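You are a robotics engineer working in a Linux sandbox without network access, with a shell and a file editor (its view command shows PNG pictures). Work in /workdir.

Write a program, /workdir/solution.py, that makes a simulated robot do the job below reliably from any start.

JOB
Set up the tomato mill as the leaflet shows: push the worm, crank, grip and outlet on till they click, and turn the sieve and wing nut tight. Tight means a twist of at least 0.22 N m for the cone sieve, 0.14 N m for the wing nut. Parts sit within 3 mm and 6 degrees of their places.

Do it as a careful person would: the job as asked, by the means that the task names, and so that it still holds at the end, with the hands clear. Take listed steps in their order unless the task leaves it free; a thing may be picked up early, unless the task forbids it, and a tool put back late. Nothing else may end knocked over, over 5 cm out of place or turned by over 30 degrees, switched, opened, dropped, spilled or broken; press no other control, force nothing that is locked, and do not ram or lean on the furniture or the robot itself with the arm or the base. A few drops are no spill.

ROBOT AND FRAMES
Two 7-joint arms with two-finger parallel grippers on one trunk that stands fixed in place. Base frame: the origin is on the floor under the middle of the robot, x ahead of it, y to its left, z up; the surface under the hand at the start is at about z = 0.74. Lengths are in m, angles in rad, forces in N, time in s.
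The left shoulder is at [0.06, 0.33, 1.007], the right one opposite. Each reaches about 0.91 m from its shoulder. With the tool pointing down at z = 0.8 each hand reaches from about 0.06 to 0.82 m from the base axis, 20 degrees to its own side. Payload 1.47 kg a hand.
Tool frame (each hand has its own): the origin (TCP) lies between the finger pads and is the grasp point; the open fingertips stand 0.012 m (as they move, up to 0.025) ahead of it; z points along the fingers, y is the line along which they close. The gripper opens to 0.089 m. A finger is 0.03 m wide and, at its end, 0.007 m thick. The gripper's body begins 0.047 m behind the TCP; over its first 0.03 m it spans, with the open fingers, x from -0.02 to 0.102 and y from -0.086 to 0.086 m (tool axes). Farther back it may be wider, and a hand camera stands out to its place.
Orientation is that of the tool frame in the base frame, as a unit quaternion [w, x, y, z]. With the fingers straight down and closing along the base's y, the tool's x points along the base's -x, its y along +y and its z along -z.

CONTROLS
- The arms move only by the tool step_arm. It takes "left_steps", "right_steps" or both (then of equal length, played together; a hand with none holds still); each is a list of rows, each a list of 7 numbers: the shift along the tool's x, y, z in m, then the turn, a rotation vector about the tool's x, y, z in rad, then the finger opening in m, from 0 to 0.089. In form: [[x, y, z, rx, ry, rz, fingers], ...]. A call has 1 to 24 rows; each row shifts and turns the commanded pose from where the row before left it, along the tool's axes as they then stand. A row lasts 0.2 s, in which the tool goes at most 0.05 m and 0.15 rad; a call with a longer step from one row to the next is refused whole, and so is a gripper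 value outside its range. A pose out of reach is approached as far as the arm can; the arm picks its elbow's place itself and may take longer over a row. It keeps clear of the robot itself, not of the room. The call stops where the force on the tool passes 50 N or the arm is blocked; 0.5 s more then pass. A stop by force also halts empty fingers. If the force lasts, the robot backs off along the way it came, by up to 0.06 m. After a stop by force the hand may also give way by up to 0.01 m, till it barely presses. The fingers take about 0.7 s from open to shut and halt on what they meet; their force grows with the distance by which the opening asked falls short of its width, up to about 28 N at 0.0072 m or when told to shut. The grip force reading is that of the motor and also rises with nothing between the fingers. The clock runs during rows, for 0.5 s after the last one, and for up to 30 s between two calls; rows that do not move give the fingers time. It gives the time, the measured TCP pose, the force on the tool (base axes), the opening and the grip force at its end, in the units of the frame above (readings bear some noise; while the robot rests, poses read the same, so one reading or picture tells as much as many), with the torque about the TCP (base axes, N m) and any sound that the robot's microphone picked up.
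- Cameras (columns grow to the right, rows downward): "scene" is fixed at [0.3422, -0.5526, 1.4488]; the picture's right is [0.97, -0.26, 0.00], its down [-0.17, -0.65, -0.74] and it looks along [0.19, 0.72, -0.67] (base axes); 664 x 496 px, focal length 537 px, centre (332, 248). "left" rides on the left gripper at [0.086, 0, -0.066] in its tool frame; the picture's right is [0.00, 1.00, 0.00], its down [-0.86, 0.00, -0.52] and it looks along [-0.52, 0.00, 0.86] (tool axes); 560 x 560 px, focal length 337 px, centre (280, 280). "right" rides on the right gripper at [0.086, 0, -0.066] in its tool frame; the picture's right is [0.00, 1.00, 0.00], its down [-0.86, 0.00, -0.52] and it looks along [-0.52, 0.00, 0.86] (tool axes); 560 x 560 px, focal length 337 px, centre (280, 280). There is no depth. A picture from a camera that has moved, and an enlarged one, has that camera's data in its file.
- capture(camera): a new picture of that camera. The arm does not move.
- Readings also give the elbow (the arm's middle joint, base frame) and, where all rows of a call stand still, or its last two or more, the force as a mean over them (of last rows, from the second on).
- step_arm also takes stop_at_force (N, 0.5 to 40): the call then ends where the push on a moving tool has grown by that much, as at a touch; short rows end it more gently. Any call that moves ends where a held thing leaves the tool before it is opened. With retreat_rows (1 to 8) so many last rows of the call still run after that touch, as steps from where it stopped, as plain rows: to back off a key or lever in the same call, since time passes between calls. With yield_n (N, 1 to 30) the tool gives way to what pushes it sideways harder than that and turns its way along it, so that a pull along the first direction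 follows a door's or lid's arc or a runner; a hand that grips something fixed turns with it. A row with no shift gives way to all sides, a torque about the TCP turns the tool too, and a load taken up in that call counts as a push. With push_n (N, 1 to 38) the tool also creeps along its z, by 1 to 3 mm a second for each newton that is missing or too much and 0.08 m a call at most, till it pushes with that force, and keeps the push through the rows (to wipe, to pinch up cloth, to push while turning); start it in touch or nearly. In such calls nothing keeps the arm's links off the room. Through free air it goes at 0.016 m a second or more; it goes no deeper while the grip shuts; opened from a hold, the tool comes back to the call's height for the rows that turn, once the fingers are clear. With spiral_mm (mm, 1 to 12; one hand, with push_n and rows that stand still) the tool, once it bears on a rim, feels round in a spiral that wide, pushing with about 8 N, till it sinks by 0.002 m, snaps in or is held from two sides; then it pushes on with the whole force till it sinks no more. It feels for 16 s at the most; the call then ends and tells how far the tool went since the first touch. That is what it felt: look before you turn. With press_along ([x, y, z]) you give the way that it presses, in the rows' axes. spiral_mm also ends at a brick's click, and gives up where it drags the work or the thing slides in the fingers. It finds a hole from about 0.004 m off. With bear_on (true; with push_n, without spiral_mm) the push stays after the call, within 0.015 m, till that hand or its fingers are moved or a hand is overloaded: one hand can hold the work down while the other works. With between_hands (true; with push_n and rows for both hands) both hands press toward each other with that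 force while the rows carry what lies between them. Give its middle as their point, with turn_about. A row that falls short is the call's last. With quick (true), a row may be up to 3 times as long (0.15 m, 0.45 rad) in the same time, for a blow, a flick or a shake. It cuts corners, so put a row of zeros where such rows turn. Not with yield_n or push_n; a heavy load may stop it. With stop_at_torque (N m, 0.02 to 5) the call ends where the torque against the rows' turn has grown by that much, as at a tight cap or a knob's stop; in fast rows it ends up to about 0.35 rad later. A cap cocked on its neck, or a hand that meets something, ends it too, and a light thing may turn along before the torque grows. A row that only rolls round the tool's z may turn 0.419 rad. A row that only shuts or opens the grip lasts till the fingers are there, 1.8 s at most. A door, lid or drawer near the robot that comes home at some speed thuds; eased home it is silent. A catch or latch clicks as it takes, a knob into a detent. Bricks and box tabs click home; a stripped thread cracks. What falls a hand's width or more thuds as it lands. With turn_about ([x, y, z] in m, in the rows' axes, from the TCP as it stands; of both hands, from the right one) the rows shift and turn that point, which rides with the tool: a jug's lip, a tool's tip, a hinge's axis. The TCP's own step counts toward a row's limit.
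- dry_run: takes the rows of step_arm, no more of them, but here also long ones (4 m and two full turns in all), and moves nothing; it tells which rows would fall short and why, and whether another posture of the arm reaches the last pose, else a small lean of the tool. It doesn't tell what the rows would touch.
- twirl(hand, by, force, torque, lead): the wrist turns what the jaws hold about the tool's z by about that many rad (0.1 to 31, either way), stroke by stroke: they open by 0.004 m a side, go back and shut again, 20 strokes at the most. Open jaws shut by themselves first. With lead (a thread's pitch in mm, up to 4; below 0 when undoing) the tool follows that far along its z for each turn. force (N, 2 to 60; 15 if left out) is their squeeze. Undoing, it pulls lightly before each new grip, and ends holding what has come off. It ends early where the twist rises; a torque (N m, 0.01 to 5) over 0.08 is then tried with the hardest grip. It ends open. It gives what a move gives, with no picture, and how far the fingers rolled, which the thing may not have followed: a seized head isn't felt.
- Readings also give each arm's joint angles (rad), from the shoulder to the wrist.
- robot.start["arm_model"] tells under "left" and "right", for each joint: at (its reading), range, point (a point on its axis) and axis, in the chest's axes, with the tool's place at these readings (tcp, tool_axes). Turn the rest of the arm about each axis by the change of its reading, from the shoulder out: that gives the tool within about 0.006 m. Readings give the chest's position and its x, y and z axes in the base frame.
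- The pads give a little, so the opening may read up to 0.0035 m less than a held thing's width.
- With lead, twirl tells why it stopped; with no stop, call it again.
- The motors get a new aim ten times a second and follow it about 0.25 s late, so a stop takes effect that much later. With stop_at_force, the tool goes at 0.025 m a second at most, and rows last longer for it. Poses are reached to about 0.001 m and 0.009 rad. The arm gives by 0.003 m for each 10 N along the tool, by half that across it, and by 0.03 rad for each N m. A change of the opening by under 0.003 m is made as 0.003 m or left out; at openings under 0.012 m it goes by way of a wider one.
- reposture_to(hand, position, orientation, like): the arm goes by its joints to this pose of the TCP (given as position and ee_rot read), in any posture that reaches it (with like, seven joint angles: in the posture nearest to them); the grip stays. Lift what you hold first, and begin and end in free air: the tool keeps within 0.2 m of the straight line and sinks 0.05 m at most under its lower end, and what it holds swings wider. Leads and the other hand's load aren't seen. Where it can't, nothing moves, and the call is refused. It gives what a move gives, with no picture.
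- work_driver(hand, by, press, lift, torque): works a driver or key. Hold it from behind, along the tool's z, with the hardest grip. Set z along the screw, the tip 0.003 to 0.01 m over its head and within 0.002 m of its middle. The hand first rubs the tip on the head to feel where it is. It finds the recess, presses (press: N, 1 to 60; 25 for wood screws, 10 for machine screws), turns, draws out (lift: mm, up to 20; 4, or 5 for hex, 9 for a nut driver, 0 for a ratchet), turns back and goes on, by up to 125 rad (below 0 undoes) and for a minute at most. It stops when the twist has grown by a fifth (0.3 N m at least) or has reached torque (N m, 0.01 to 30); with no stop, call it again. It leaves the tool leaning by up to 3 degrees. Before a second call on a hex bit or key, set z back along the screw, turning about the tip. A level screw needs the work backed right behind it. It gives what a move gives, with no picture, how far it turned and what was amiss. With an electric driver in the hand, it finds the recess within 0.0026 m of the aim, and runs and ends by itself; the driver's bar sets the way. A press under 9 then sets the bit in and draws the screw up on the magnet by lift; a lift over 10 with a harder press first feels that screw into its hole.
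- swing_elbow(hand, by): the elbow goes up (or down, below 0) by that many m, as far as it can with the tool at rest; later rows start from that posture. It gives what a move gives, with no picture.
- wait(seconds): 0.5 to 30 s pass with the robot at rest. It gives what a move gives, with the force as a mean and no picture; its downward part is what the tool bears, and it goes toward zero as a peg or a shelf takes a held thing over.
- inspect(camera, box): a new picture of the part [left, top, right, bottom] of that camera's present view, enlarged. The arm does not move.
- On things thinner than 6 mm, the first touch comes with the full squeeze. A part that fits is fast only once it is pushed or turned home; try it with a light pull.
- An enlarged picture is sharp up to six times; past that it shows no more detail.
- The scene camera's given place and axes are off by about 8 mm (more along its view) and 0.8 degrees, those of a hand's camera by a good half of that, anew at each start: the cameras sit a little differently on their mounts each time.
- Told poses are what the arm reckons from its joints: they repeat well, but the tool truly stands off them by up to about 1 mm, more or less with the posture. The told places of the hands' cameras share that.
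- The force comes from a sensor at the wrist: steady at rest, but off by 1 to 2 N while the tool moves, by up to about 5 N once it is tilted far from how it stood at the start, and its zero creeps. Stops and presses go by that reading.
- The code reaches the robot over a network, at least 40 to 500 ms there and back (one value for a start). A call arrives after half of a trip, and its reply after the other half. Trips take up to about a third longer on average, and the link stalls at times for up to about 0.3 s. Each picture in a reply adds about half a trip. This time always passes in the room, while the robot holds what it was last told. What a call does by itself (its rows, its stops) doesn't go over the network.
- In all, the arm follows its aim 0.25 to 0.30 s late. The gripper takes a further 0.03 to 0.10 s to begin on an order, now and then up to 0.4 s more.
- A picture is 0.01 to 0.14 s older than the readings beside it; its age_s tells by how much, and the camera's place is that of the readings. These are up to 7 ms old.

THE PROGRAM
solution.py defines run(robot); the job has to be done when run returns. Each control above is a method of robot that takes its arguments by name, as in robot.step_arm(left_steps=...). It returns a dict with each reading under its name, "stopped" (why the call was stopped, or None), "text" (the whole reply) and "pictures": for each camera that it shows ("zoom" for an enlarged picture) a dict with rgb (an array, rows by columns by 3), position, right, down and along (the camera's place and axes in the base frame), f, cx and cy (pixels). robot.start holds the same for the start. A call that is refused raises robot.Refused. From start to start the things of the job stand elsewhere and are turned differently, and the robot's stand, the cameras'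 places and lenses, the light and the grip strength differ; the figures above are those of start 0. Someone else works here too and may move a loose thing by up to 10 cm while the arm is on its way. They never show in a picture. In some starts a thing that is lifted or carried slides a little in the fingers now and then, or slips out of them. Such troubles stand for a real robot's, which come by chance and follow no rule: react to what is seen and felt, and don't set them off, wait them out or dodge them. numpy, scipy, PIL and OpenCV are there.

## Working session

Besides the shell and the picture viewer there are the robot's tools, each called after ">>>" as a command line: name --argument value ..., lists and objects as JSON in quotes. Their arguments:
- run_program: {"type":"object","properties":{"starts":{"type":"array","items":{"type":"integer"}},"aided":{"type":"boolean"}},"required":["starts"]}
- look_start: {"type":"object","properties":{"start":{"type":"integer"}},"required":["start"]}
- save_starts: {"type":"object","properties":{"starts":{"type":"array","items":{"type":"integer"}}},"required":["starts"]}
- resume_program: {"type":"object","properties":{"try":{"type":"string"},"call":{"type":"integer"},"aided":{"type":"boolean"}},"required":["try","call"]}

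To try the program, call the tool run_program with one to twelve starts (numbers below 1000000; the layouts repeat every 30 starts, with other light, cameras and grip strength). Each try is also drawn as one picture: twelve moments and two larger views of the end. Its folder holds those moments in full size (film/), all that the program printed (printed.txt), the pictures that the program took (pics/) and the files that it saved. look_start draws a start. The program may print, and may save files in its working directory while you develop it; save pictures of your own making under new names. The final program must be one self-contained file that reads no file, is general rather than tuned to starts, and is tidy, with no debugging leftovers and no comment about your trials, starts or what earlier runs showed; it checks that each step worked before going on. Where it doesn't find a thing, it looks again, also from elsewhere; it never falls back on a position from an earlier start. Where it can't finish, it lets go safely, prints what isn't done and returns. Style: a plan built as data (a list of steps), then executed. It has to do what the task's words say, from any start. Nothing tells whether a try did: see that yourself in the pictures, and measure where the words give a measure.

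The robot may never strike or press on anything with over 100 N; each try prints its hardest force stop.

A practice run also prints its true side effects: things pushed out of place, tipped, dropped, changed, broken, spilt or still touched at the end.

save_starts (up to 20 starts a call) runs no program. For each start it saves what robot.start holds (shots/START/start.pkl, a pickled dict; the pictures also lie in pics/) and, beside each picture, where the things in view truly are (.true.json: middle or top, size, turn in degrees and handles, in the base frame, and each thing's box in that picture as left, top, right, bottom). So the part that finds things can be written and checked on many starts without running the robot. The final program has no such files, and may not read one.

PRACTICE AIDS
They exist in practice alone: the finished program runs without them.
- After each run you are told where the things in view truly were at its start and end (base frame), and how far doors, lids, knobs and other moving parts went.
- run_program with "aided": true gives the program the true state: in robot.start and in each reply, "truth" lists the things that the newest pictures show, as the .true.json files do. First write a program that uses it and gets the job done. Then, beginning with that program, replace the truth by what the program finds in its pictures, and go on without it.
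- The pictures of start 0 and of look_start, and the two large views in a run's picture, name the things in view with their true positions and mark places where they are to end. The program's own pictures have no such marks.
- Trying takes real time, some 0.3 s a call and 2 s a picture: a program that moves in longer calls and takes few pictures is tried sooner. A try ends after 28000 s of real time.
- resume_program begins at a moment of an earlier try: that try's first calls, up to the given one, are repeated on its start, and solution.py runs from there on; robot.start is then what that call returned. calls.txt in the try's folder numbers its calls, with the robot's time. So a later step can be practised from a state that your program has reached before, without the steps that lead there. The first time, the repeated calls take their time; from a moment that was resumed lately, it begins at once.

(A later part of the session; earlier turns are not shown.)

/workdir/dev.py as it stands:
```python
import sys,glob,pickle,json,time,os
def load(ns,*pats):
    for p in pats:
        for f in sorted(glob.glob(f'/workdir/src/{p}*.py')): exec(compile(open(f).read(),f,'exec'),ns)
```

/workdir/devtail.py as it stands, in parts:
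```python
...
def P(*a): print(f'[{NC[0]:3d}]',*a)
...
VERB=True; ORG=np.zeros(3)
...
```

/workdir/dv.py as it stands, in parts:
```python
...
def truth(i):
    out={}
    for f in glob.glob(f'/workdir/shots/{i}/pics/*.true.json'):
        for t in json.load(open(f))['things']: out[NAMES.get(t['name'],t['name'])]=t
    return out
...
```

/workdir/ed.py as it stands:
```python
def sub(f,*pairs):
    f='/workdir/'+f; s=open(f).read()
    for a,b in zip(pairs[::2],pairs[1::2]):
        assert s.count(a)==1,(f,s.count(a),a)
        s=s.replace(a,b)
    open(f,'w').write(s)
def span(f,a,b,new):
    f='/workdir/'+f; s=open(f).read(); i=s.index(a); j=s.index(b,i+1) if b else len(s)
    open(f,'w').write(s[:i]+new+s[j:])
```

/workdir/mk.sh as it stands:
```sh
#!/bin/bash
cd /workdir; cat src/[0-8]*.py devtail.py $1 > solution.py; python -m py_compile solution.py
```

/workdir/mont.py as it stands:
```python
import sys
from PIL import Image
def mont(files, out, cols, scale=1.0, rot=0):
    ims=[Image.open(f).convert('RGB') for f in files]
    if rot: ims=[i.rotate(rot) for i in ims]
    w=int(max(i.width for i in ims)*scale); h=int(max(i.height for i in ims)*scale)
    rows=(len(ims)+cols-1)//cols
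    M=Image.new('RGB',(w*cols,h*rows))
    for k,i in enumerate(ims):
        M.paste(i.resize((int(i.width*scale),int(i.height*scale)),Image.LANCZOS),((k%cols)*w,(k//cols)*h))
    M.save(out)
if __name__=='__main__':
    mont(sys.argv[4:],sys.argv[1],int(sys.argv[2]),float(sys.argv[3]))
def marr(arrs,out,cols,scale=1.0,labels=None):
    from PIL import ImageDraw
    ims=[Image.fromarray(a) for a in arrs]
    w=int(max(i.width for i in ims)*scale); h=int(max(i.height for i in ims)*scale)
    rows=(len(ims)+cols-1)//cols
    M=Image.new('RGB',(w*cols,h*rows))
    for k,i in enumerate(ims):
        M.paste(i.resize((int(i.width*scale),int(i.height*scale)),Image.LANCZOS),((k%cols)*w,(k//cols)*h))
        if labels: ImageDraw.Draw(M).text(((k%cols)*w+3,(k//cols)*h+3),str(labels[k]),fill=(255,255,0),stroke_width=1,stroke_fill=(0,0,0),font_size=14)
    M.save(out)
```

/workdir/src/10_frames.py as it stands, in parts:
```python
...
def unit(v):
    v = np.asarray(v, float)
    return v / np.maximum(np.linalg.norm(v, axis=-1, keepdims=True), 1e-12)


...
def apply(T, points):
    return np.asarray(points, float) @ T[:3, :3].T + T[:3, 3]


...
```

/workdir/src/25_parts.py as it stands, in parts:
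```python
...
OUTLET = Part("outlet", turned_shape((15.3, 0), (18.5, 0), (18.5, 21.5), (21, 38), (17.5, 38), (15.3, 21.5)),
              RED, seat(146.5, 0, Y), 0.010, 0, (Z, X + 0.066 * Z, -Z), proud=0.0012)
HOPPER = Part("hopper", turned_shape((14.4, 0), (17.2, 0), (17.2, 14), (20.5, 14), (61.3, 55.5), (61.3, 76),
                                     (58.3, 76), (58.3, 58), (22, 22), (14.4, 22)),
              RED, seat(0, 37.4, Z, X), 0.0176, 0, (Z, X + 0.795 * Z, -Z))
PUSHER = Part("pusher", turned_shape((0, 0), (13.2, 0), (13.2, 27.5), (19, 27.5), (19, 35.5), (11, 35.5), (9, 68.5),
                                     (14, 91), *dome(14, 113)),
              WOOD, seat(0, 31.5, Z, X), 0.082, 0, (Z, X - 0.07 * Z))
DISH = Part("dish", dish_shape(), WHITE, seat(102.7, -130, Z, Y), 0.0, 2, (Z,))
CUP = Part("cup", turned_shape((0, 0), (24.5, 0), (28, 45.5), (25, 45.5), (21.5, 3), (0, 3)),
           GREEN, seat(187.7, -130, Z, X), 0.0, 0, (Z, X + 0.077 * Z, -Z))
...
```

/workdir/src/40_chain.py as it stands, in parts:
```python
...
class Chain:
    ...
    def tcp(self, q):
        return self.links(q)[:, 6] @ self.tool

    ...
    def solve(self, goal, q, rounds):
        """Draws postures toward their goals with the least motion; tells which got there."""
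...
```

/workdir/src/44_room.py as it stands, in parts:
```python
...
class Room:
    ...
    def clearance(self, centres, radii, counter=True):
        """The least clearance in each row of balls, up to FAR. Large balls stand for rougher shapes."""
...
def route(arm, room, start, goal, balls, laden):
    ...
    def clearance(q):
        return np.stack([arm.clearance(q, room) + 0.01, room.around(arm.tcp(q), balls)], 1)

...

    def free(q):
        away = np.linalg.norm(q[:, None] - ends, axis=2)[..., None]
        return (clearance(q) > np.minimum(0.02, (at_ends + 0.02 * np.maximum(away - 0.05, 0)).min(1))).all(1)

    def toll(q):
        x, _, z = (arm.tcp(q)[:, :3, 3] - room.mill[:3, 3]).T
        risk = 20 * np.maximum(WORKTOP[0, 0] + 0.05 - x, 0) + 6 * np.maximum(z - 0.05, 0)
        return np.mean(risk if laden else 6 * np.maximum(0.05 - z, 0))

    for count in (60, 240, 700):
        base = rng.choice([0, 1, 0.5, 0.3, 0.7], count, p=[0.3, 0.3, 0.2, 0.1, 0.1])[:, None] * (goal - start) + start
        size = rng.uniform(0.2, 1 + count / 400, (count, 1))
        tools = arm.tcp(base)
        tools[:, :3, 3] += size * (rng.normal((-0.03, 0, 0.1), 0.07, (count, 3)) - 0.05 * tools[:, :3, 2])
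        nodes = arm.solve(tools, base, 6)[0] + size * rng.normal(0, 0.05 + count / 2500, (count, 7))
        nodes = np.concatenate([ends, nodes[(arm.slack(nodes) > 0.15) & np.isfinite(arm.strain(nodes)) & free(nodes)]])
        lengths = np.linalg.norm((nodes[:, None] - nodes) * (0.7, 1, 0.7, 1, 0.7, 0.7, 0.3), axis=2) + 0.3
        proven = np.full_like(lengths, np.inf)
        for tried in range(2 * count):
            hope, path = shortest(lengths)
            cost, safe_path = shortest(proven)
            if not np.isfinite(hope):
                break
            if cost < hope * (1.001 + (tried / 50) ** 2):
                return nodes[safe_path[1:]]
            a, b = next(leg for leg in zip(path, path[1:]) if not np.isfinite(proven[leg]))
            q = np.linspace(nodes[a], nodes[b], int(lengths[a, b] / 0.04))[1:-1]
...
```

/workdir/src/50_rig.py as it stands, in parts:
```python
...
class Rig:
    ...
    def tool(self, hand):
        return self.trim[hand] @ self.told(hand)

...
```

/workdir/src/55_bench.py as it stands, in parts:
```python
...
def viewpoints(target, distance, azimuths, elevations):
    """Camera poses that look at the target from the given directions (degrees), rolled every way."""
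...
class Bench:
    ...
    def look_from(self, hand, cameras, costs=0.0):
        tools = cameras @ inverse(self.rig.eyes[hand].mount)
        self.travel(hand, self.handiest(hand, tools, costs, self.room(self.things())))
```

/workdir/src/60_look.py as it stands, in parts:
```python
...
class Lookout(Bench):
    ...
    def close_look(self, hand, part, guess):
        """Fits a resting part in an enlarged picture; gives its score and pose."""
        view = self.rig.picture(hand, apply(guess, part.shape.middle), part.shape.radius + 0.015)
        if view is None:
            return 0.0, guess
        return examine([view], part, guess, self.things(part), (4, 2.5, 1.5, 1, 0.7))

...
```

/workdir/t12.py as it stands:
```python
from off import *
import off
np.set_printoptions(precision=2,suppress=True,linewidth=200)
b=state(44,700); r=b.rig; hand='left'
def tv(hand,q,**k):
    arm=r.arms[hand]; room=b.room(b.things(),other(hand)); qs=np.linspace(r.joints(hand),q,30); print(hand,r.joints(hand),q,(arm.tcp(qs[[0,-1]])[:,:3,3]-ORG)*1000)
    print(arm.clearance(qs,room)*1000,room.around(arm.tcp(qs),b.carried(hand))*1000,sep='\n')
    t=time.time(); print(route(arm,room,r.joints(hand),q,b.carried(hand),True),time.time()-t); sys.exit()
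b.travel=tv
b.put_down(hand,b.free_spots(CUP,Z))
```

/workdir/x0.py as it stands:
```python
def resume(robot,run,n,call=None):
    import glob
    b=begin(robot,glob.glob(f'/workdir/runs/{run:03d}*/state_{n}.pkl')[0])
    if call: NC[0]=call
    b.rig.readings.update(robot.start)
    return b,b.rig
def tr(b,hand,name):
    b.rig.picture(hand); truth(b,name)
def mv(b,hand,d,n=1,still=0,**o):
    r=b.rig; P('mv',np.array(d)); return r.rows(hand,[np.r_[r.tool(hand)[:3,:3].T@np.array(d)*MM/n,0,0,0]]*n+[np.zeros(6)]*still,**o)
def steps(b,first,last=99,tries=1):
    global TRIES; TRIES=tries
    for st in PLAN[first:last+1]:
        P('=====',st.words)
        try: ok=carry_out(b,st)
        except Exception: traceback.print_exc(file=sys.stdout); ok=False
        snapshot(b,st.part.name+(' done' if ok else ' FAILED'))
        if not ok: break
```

View /workdir/v/m1.png

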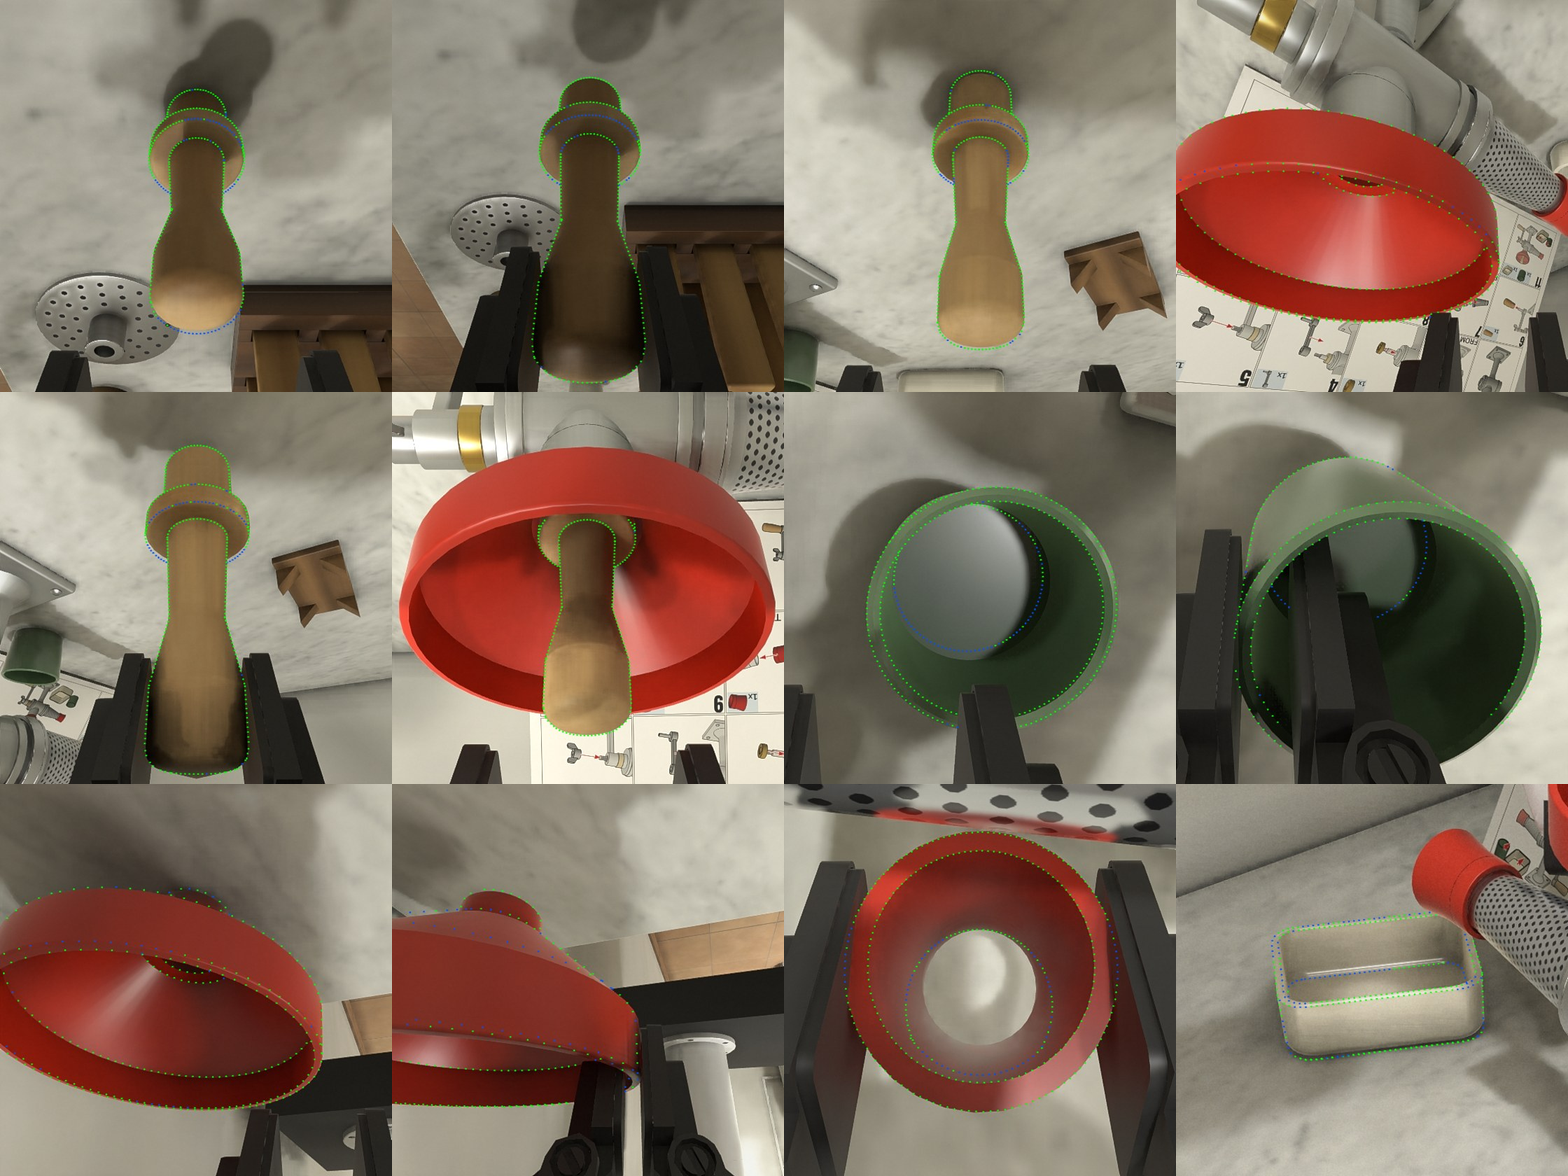

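```bash
cd /workdir && python - <<'E'
from ed import *
span('src/44_room.py','''    def free(q):''','''    def toll''','''    def free(q):
        away = np.linalg.norm(q[:, None] - ends, axis=2)[..., None]
        return (clearance(q) > np.minimum(ample, (at_ends + ample * np.maximum(away - 0.1, 0)).min(1))).all(1)

''')
span('src/44_room.py','''    for count in (60, 240, 700):''','''        nodes = np.concatenate([ends''','''    exits = np.repeat(ends, 3, 0)
    outward = unit([way for tool in end_tools for way in (Z, -tool[:3, 2], Z - X)])
    for _ in range(5):
        tools = arm.tcp(exits[-6:])
        tools[:, :3, 3] += 0.055 * outward
        exits = np.concatenate([exits, arm.solve(tools, exits[-6:], 4)[0]])
    for count, ample in ((40, 0.02), (120, 0.012), (350, 0.006)):
        base = rng.choice([0, 1, 0.5, 0.3, 0.7], count, p=[0.3, 0.3, 0.2, 0.1, 0.1])[:, None] * (goal - start) + start
        size = rng.uniform(0.2, 1 + count / 250, (count, 1))
        tools = arm.tcp(base)
        tools[:, :3, 3] += size * (rng.normal((-0.03, 0, 0.1), 0.07, (count, 3)) - 0.05 * tools[:, :3, 2])
        nodes = arm.solve(tools, base, 6)[0] + size * rng.normal(0, 0.05 + count / 1500, (count, 7))
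        nodes = np.concatenate([exits[6:], nodes])
''')
sub('src/44_room.py',"for tried in range(2 * count):","for tried in range(2 * len(nodes)):")
E
python t12.py | tail -4
cat > e4.py <<'E'
def run(robot):
    global VERB
    b,r=resume(robot,40,608); VERB=False
    for part,hand,az in ((PUSHER,'right',((250,20),(270,45))),(DISH,'left',((180,30),(120,45),(170,75))),(OUTLET,'left',((180,25),(175,50))),(HOPPER,'left',((260,20),(220,70))),(CUP,'left',((70,45),(50,65)))):
        m=apply(b.poses[part],part.shape.middle)
        for a,e in az:
            try: b.look_from(hand,viewpoints(m,0.21,(a-20,a,a+20),(e,e+10)))
            except Setback as ex: P(ex); continue
            b.close_look(hand,part,b.poses[part])
E
./mk.sh "x0.py e4.py"
```

```text
 [-167.63  -36.25  -57.92]]
[ 35.    35.    35.    35.    35.    35.    27.29  19.41  11.72   4.4   -2.97  -9.37 -15.85 -21.94 -26.63 -30.67 -32.7  -33.05 -32.77 -30.69 -26.76 -21.71 -14.65  -6.99   0.49   8.46  17.6   26.45  35.    35.  ]
[ 10.97   4.36  -1.24  -8.25  -9.67 -15.56 -21.24 -25.78 -26.89 -26.05 -25.75 -24.71 -25.44 -25.15 -26.57 -30.73 -30.35 -30.23 -26.88 -24.62 -23.44 -19.68 -14.84  -8.79  -2.15   5.45  13.5   22.66  22.8   22.  ]
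None 4.211095809936523
```

>>> resume_program --try "040_start0" --call 608

```text
start 0: the program ran to its end; ended at 1111 s after 40 calls; force stops 0; side effects: none; picture: runs/045_start0/film.png
truly, at the start (base frame, m): brass bush middle [0.642, -0.152, 0.745], turned -152.0 degrees; red hopper middle [0.436, 0.39, 0.778], turned 28.0 degrees; beech pusher middle [0.498, -0.118, 0.796], turned 177.0 degrees; sauce dish middle [0.657, 0.298, 0.758], turned 63.0 degrees; skin cup middle [0.721, 0.121, 0.763], turned 150.0 degrees; white worm middle [0.431, 0.171, 0.766], turned 88.0 degrees; cone sieve middle [0.515, 0.238, 0.794], turned 110.0 degrees; skin outlet middle [0.631, 0.141, 0.759], turned -26.0 degrees; mill crank middle [0.501, -0.019, 0.752], turned -9.0 degrees; wing nut middle [0.377, -0.178, 0.753], turned 72.0 degrees; crank grip middle [0.706, -0.129, 0.768], turned -20.0 degrees; oak stave middle [0.545, -0.249, 0.801], turned -180.0 degrees; worm rest middle [0.43, 0.16, 0.751], turned -92.0 degrees
truly, at the end (base frame, m): brass bush middle [0.65, -0.032, 0.87], turned -180.0 degrees; red hopper middle [0.436, 0.39, 0.778], turned 28.0 degrees; beech pusher middle [0.44, -0.019, 0.796], turned 177.0 degrees; sauce dish middle [0.657, 0.298, 0.758], turned 63.0 degrees; skin cup middle [0.721, 0.121, 0.763], turned 150.0 degrees; cone sieve middle [0.65, 0.121, 0.87], turned -180.0 degrees; skin outlet middle [0.631, 0.141, 0.759], turned -26.0 degrees; mill crank middle [0.65, -0.062, 0.825], turned 179.0 degrees; wing nut middle [0.65, -0.07, 0.87], turned -180.0 degrees; crank grip middle [0.649, -0.086, 0.78], turned 0.0 degrees; tomato mill leaflet middle [0.889, 0.179, 0.873], turned -88.0 degrees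; worm rest middle [0.43, 0.16, 0.751], turned -92.0 degrees; oak spacer middle [0.425, -0.37, 0.755], turned 90.0 degrees; oak stave middle [0.545, -0.301, 0.801], turned -180.0 degrees; oak stave middle [0.545, -0.249, 0.801], turned -180.0 degrees; strainer disc middle [0.44, -0.265, 0.752], turned 90.0 degrees
```

```bash
cd /workdir && ./sh 260 4 0.7; python - <<'E'
from dv import *
for k,t in truth(0).items(): print(k,t['size'],t['foot_top_z'])
E
```

```text
/workdir/runs/045_start0
[611] close_look right pusher 0.69 [440.51 -18.4 795.59] moved [2.21 0. ]
[614] close_look right pusher 0.71 [440.72 -19.44 795.61] moved [1.2 0. ]
[617] close_look left dish 0.63 [657. 297.44 758. ] moved [1. 0.2]
[620] close_look left dish 0.57 [657.86 297.73 757.71] moved [0.39 0.1 ]
[623] close_look left dish 0.54 [657.67 297.64 757.91] moved [0.42 0.02]
[630] close_look left outlet 0.92 [632.29 139.83 758.98] moved [0.69 0. ]
[634] close_look left outlet 0.9 [632.02 140.11 759.02] moved [0.6 0. ]
[638] close_look left hopper 0.83 [436.53 390.24 777.62] moved [1.02 0. ]
[641] close_look left hopper 0.88 [436.5 389.03 777.3 ] moved [0.87 0. ]
[645] close_look left cup 0.79 [721.42 121.22 763. ] moved [1.29 0. ]
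[648] close_look left cup 0.74 [721.59 121.14 763.14] moved [1.29 0. ]
bush [0.028, 0.028, 0.01] [0.74, 0.75]
hopper [0.124, 0.124, 0.076] [0.74, 0.816]
pusher [0.038, 0.038, 0.113] [0.74, 0.853]
dish [0.085, 0.115, 0.036] [0.74, 0.776]
cup [0.056, 0.055, 0.046] [0.74, 0.786]
worm [0.04, 0.04, 0.233] [0.746, 0.787]
sieve [0.06, 0.06, 0.109] [0.74, 0.849]
outlet [0.042, 0.042, 0.038] [0.74, 0.778]
crank [0.115, 0.025, 0.05] [0.739, 0.765]
wing nut [0.042, 0.02, 0.025] [0.74, 0.765]
grip [0.025, 0.025, 0.057] [0.74, 0.797]
oak stave [0.026, 0.01, 0.11] [0.746, 0.856]
worm rest [0.1, 0.048, 0.022] [0.74, 0.761]
```

View /workdir/v/m1.png

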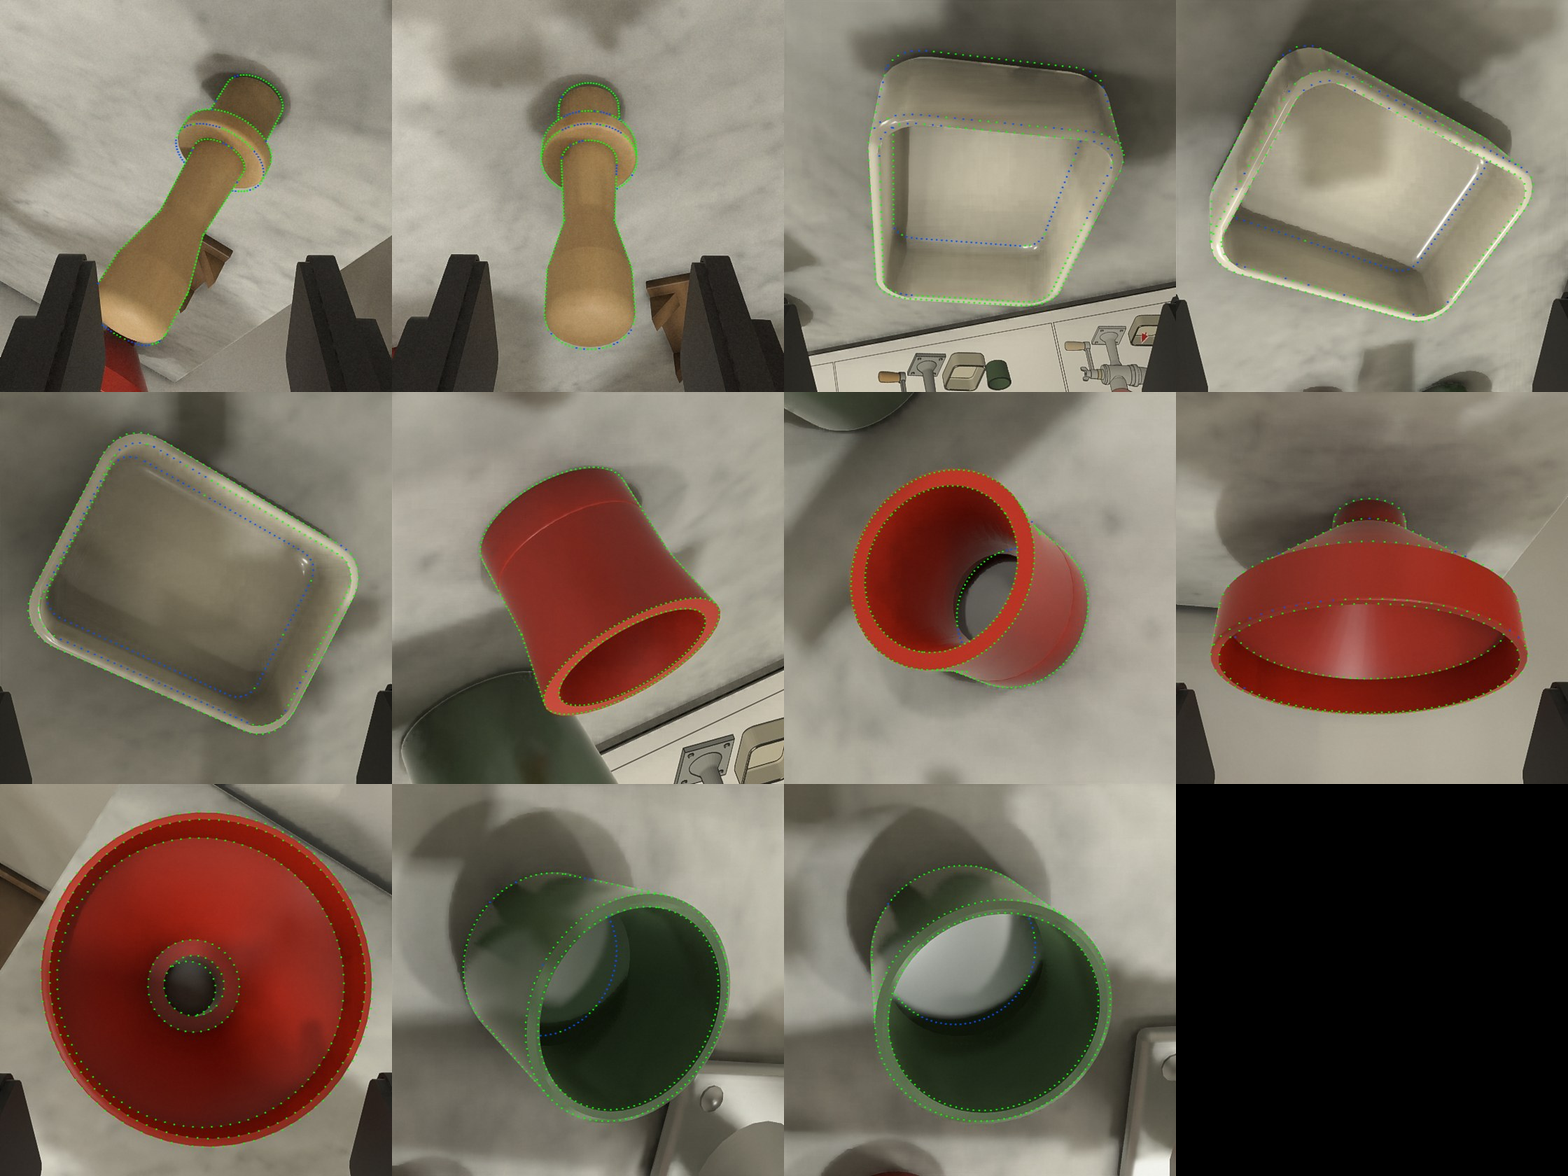

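```bash
cd /workdir && ls && wc -l src/*.py && cat mk.sh x0.py e3.py e4.py t12.py off.py
```

```text
__pycache__
armv.py
ba.py
c1.py
c2.py
c3.py
cal.pkl
d1.py
d2.py
d3.py
dev.py
devtail.py
df.py
dims.py
dv.py
e1.py
e2.py
e3.py
e4.py
ed.py
kin.py
lf.py
lg
lib0.py
mills.pkl
mk.sh
mont.py
off.py
ortho.py
pics
prof.py
ref0.pkl
runs
sh
shots
solution.py
src
src_bak1
start0
surv.pkl
t1.py
t10.py
t11.py
t12.py
t2.py
t3.py
t4.py
t5.py
t6.py
t7.py
t8.py
t9.py
v
x0.py
    14 src/00_head.py
    69 src/10_frames.py
   118 src/20_shapes.py
   122 src/25_parts.py
    32 src/27_hand.py
   146 src/30_fit.py
   162 src/32_find.py
    55 src/40_chain.py
   106 src/42_body.py
   140 src/44_room.py
    84 src/46_grasps.py
   123 src/50_rig.py
   112 src/55_bench.py
   135 src/60_look.py
   344 src/70_carry.py
   209 src/80_fit.py
    45 src/85_plan.py
  2016 total
#!/bin/bash
cd /workdir; cat src/[0-8]*.py devtail.py $1 > solution.py; python -m py_compile solution.py
def resume(robot,run,n,call=None):
    import glob
    b=begin(robot,glob.glob(f'/workdir/runs/{run:03d}*/state_{n}.pkl')[0])
    if call: NC[0]=call
    b.rig.readings.update(robot.start)
    return b,b.rig
def tr(b,hand,name):
    b.rig.picture(hand); truth(b,name)
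def mv(b,hand,d,n=1,still=0,**o):
    r=b.rig; P('mv',np.array(d)); return r.rows(hand,[np.r_[r.tool(hand)[:3,:3].T@np.array(d)*MM/n,0,0,0]]*n+[np.zeros(6)]*still,**o)
def steps(b,first,last=99,tries=1):
    global TRIES; TRIES=tries
    for st in PLAN[first:last+1]:
        P('=====',st.words)
        try: ok=carry_out(b,st)
        except Exception: traceback.print_exc(file=sys.stdout); ok=False
        snapshot(b,st.part.name+(' done' if ok else ' FAILED'))
        if not ok: break
def run(robot):
    b,r=resume(robot,43,671)
    b.take_stock(PUSHER)
    steps(b,8,99,3)
    for h in HANDS: b.park(h)
def run(robot):
    global VERB
    b,r=resume(robot,40,608); VERB=False
    for part,hand,az in ((PUSHER,'right',((250,20),(270,45))),(DISH,'left',((180,30),(120,45),(170,75))),(OUTLET,'left',((180,25),(175,50))),(HOPPER,'left',((260,20),(220,70))),(CUP,'left',((70,45),(50,65)))):
        m=apply(b.poses[part],part.shape.middle)
        for a,e in az:
            try: b.look_from(hand,viewpoints(m,0.21,(a-20,a,a+20),(e,e+10)))
            except Setback as ex: P(ex); continue
            b.close_look(hand,part,b.poses[part])
from off import *
import off
np.set_printoptions(precision=2,suppress=True,linewidth=200)
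b=state(44,700); r=b.rig; hand='left'
def tv(hand,q,**k):
    arm=r.arms[hand]; room=b.room(b.things(),other(hand)); qs=np.linspace(r.joints(hand),q,30); print(hand,r.joints(hand),q,(arm.tcp(qs[[0,-1]])[:,:3,3]-ORG)*1000)
    print(arm.clearance(qs,room)*1000,room.around(arm.tcp(qs),b.carried(hand))*1000,sep='\n')
    t=time.time(); print(route(arm,room,r.joints(hand),q,b.carried(hand),True),time.time()-t); sys.exit()
b.travel=tv
b.put_down(hand,b.free_spots(CUP,Z))
import os; os.environ['OMP_NUM_THREADS']='1'
from dev import *
load(globals(),'[0-8]')
exec(open('/workdir/devtail.py').read()); exec(open('/workdir/x0.py').read())
from mont import marr
def state(run,n):
    so=sys.stdout; cwd=os.getcwd(); os.chdir('/tmp'); b=begin(None,glob.glob(f'/workdir/runs/{run:03d}*/state_{n}.pkl')[0]); sys.stdout=so; os.chdir(cwd); return b
```

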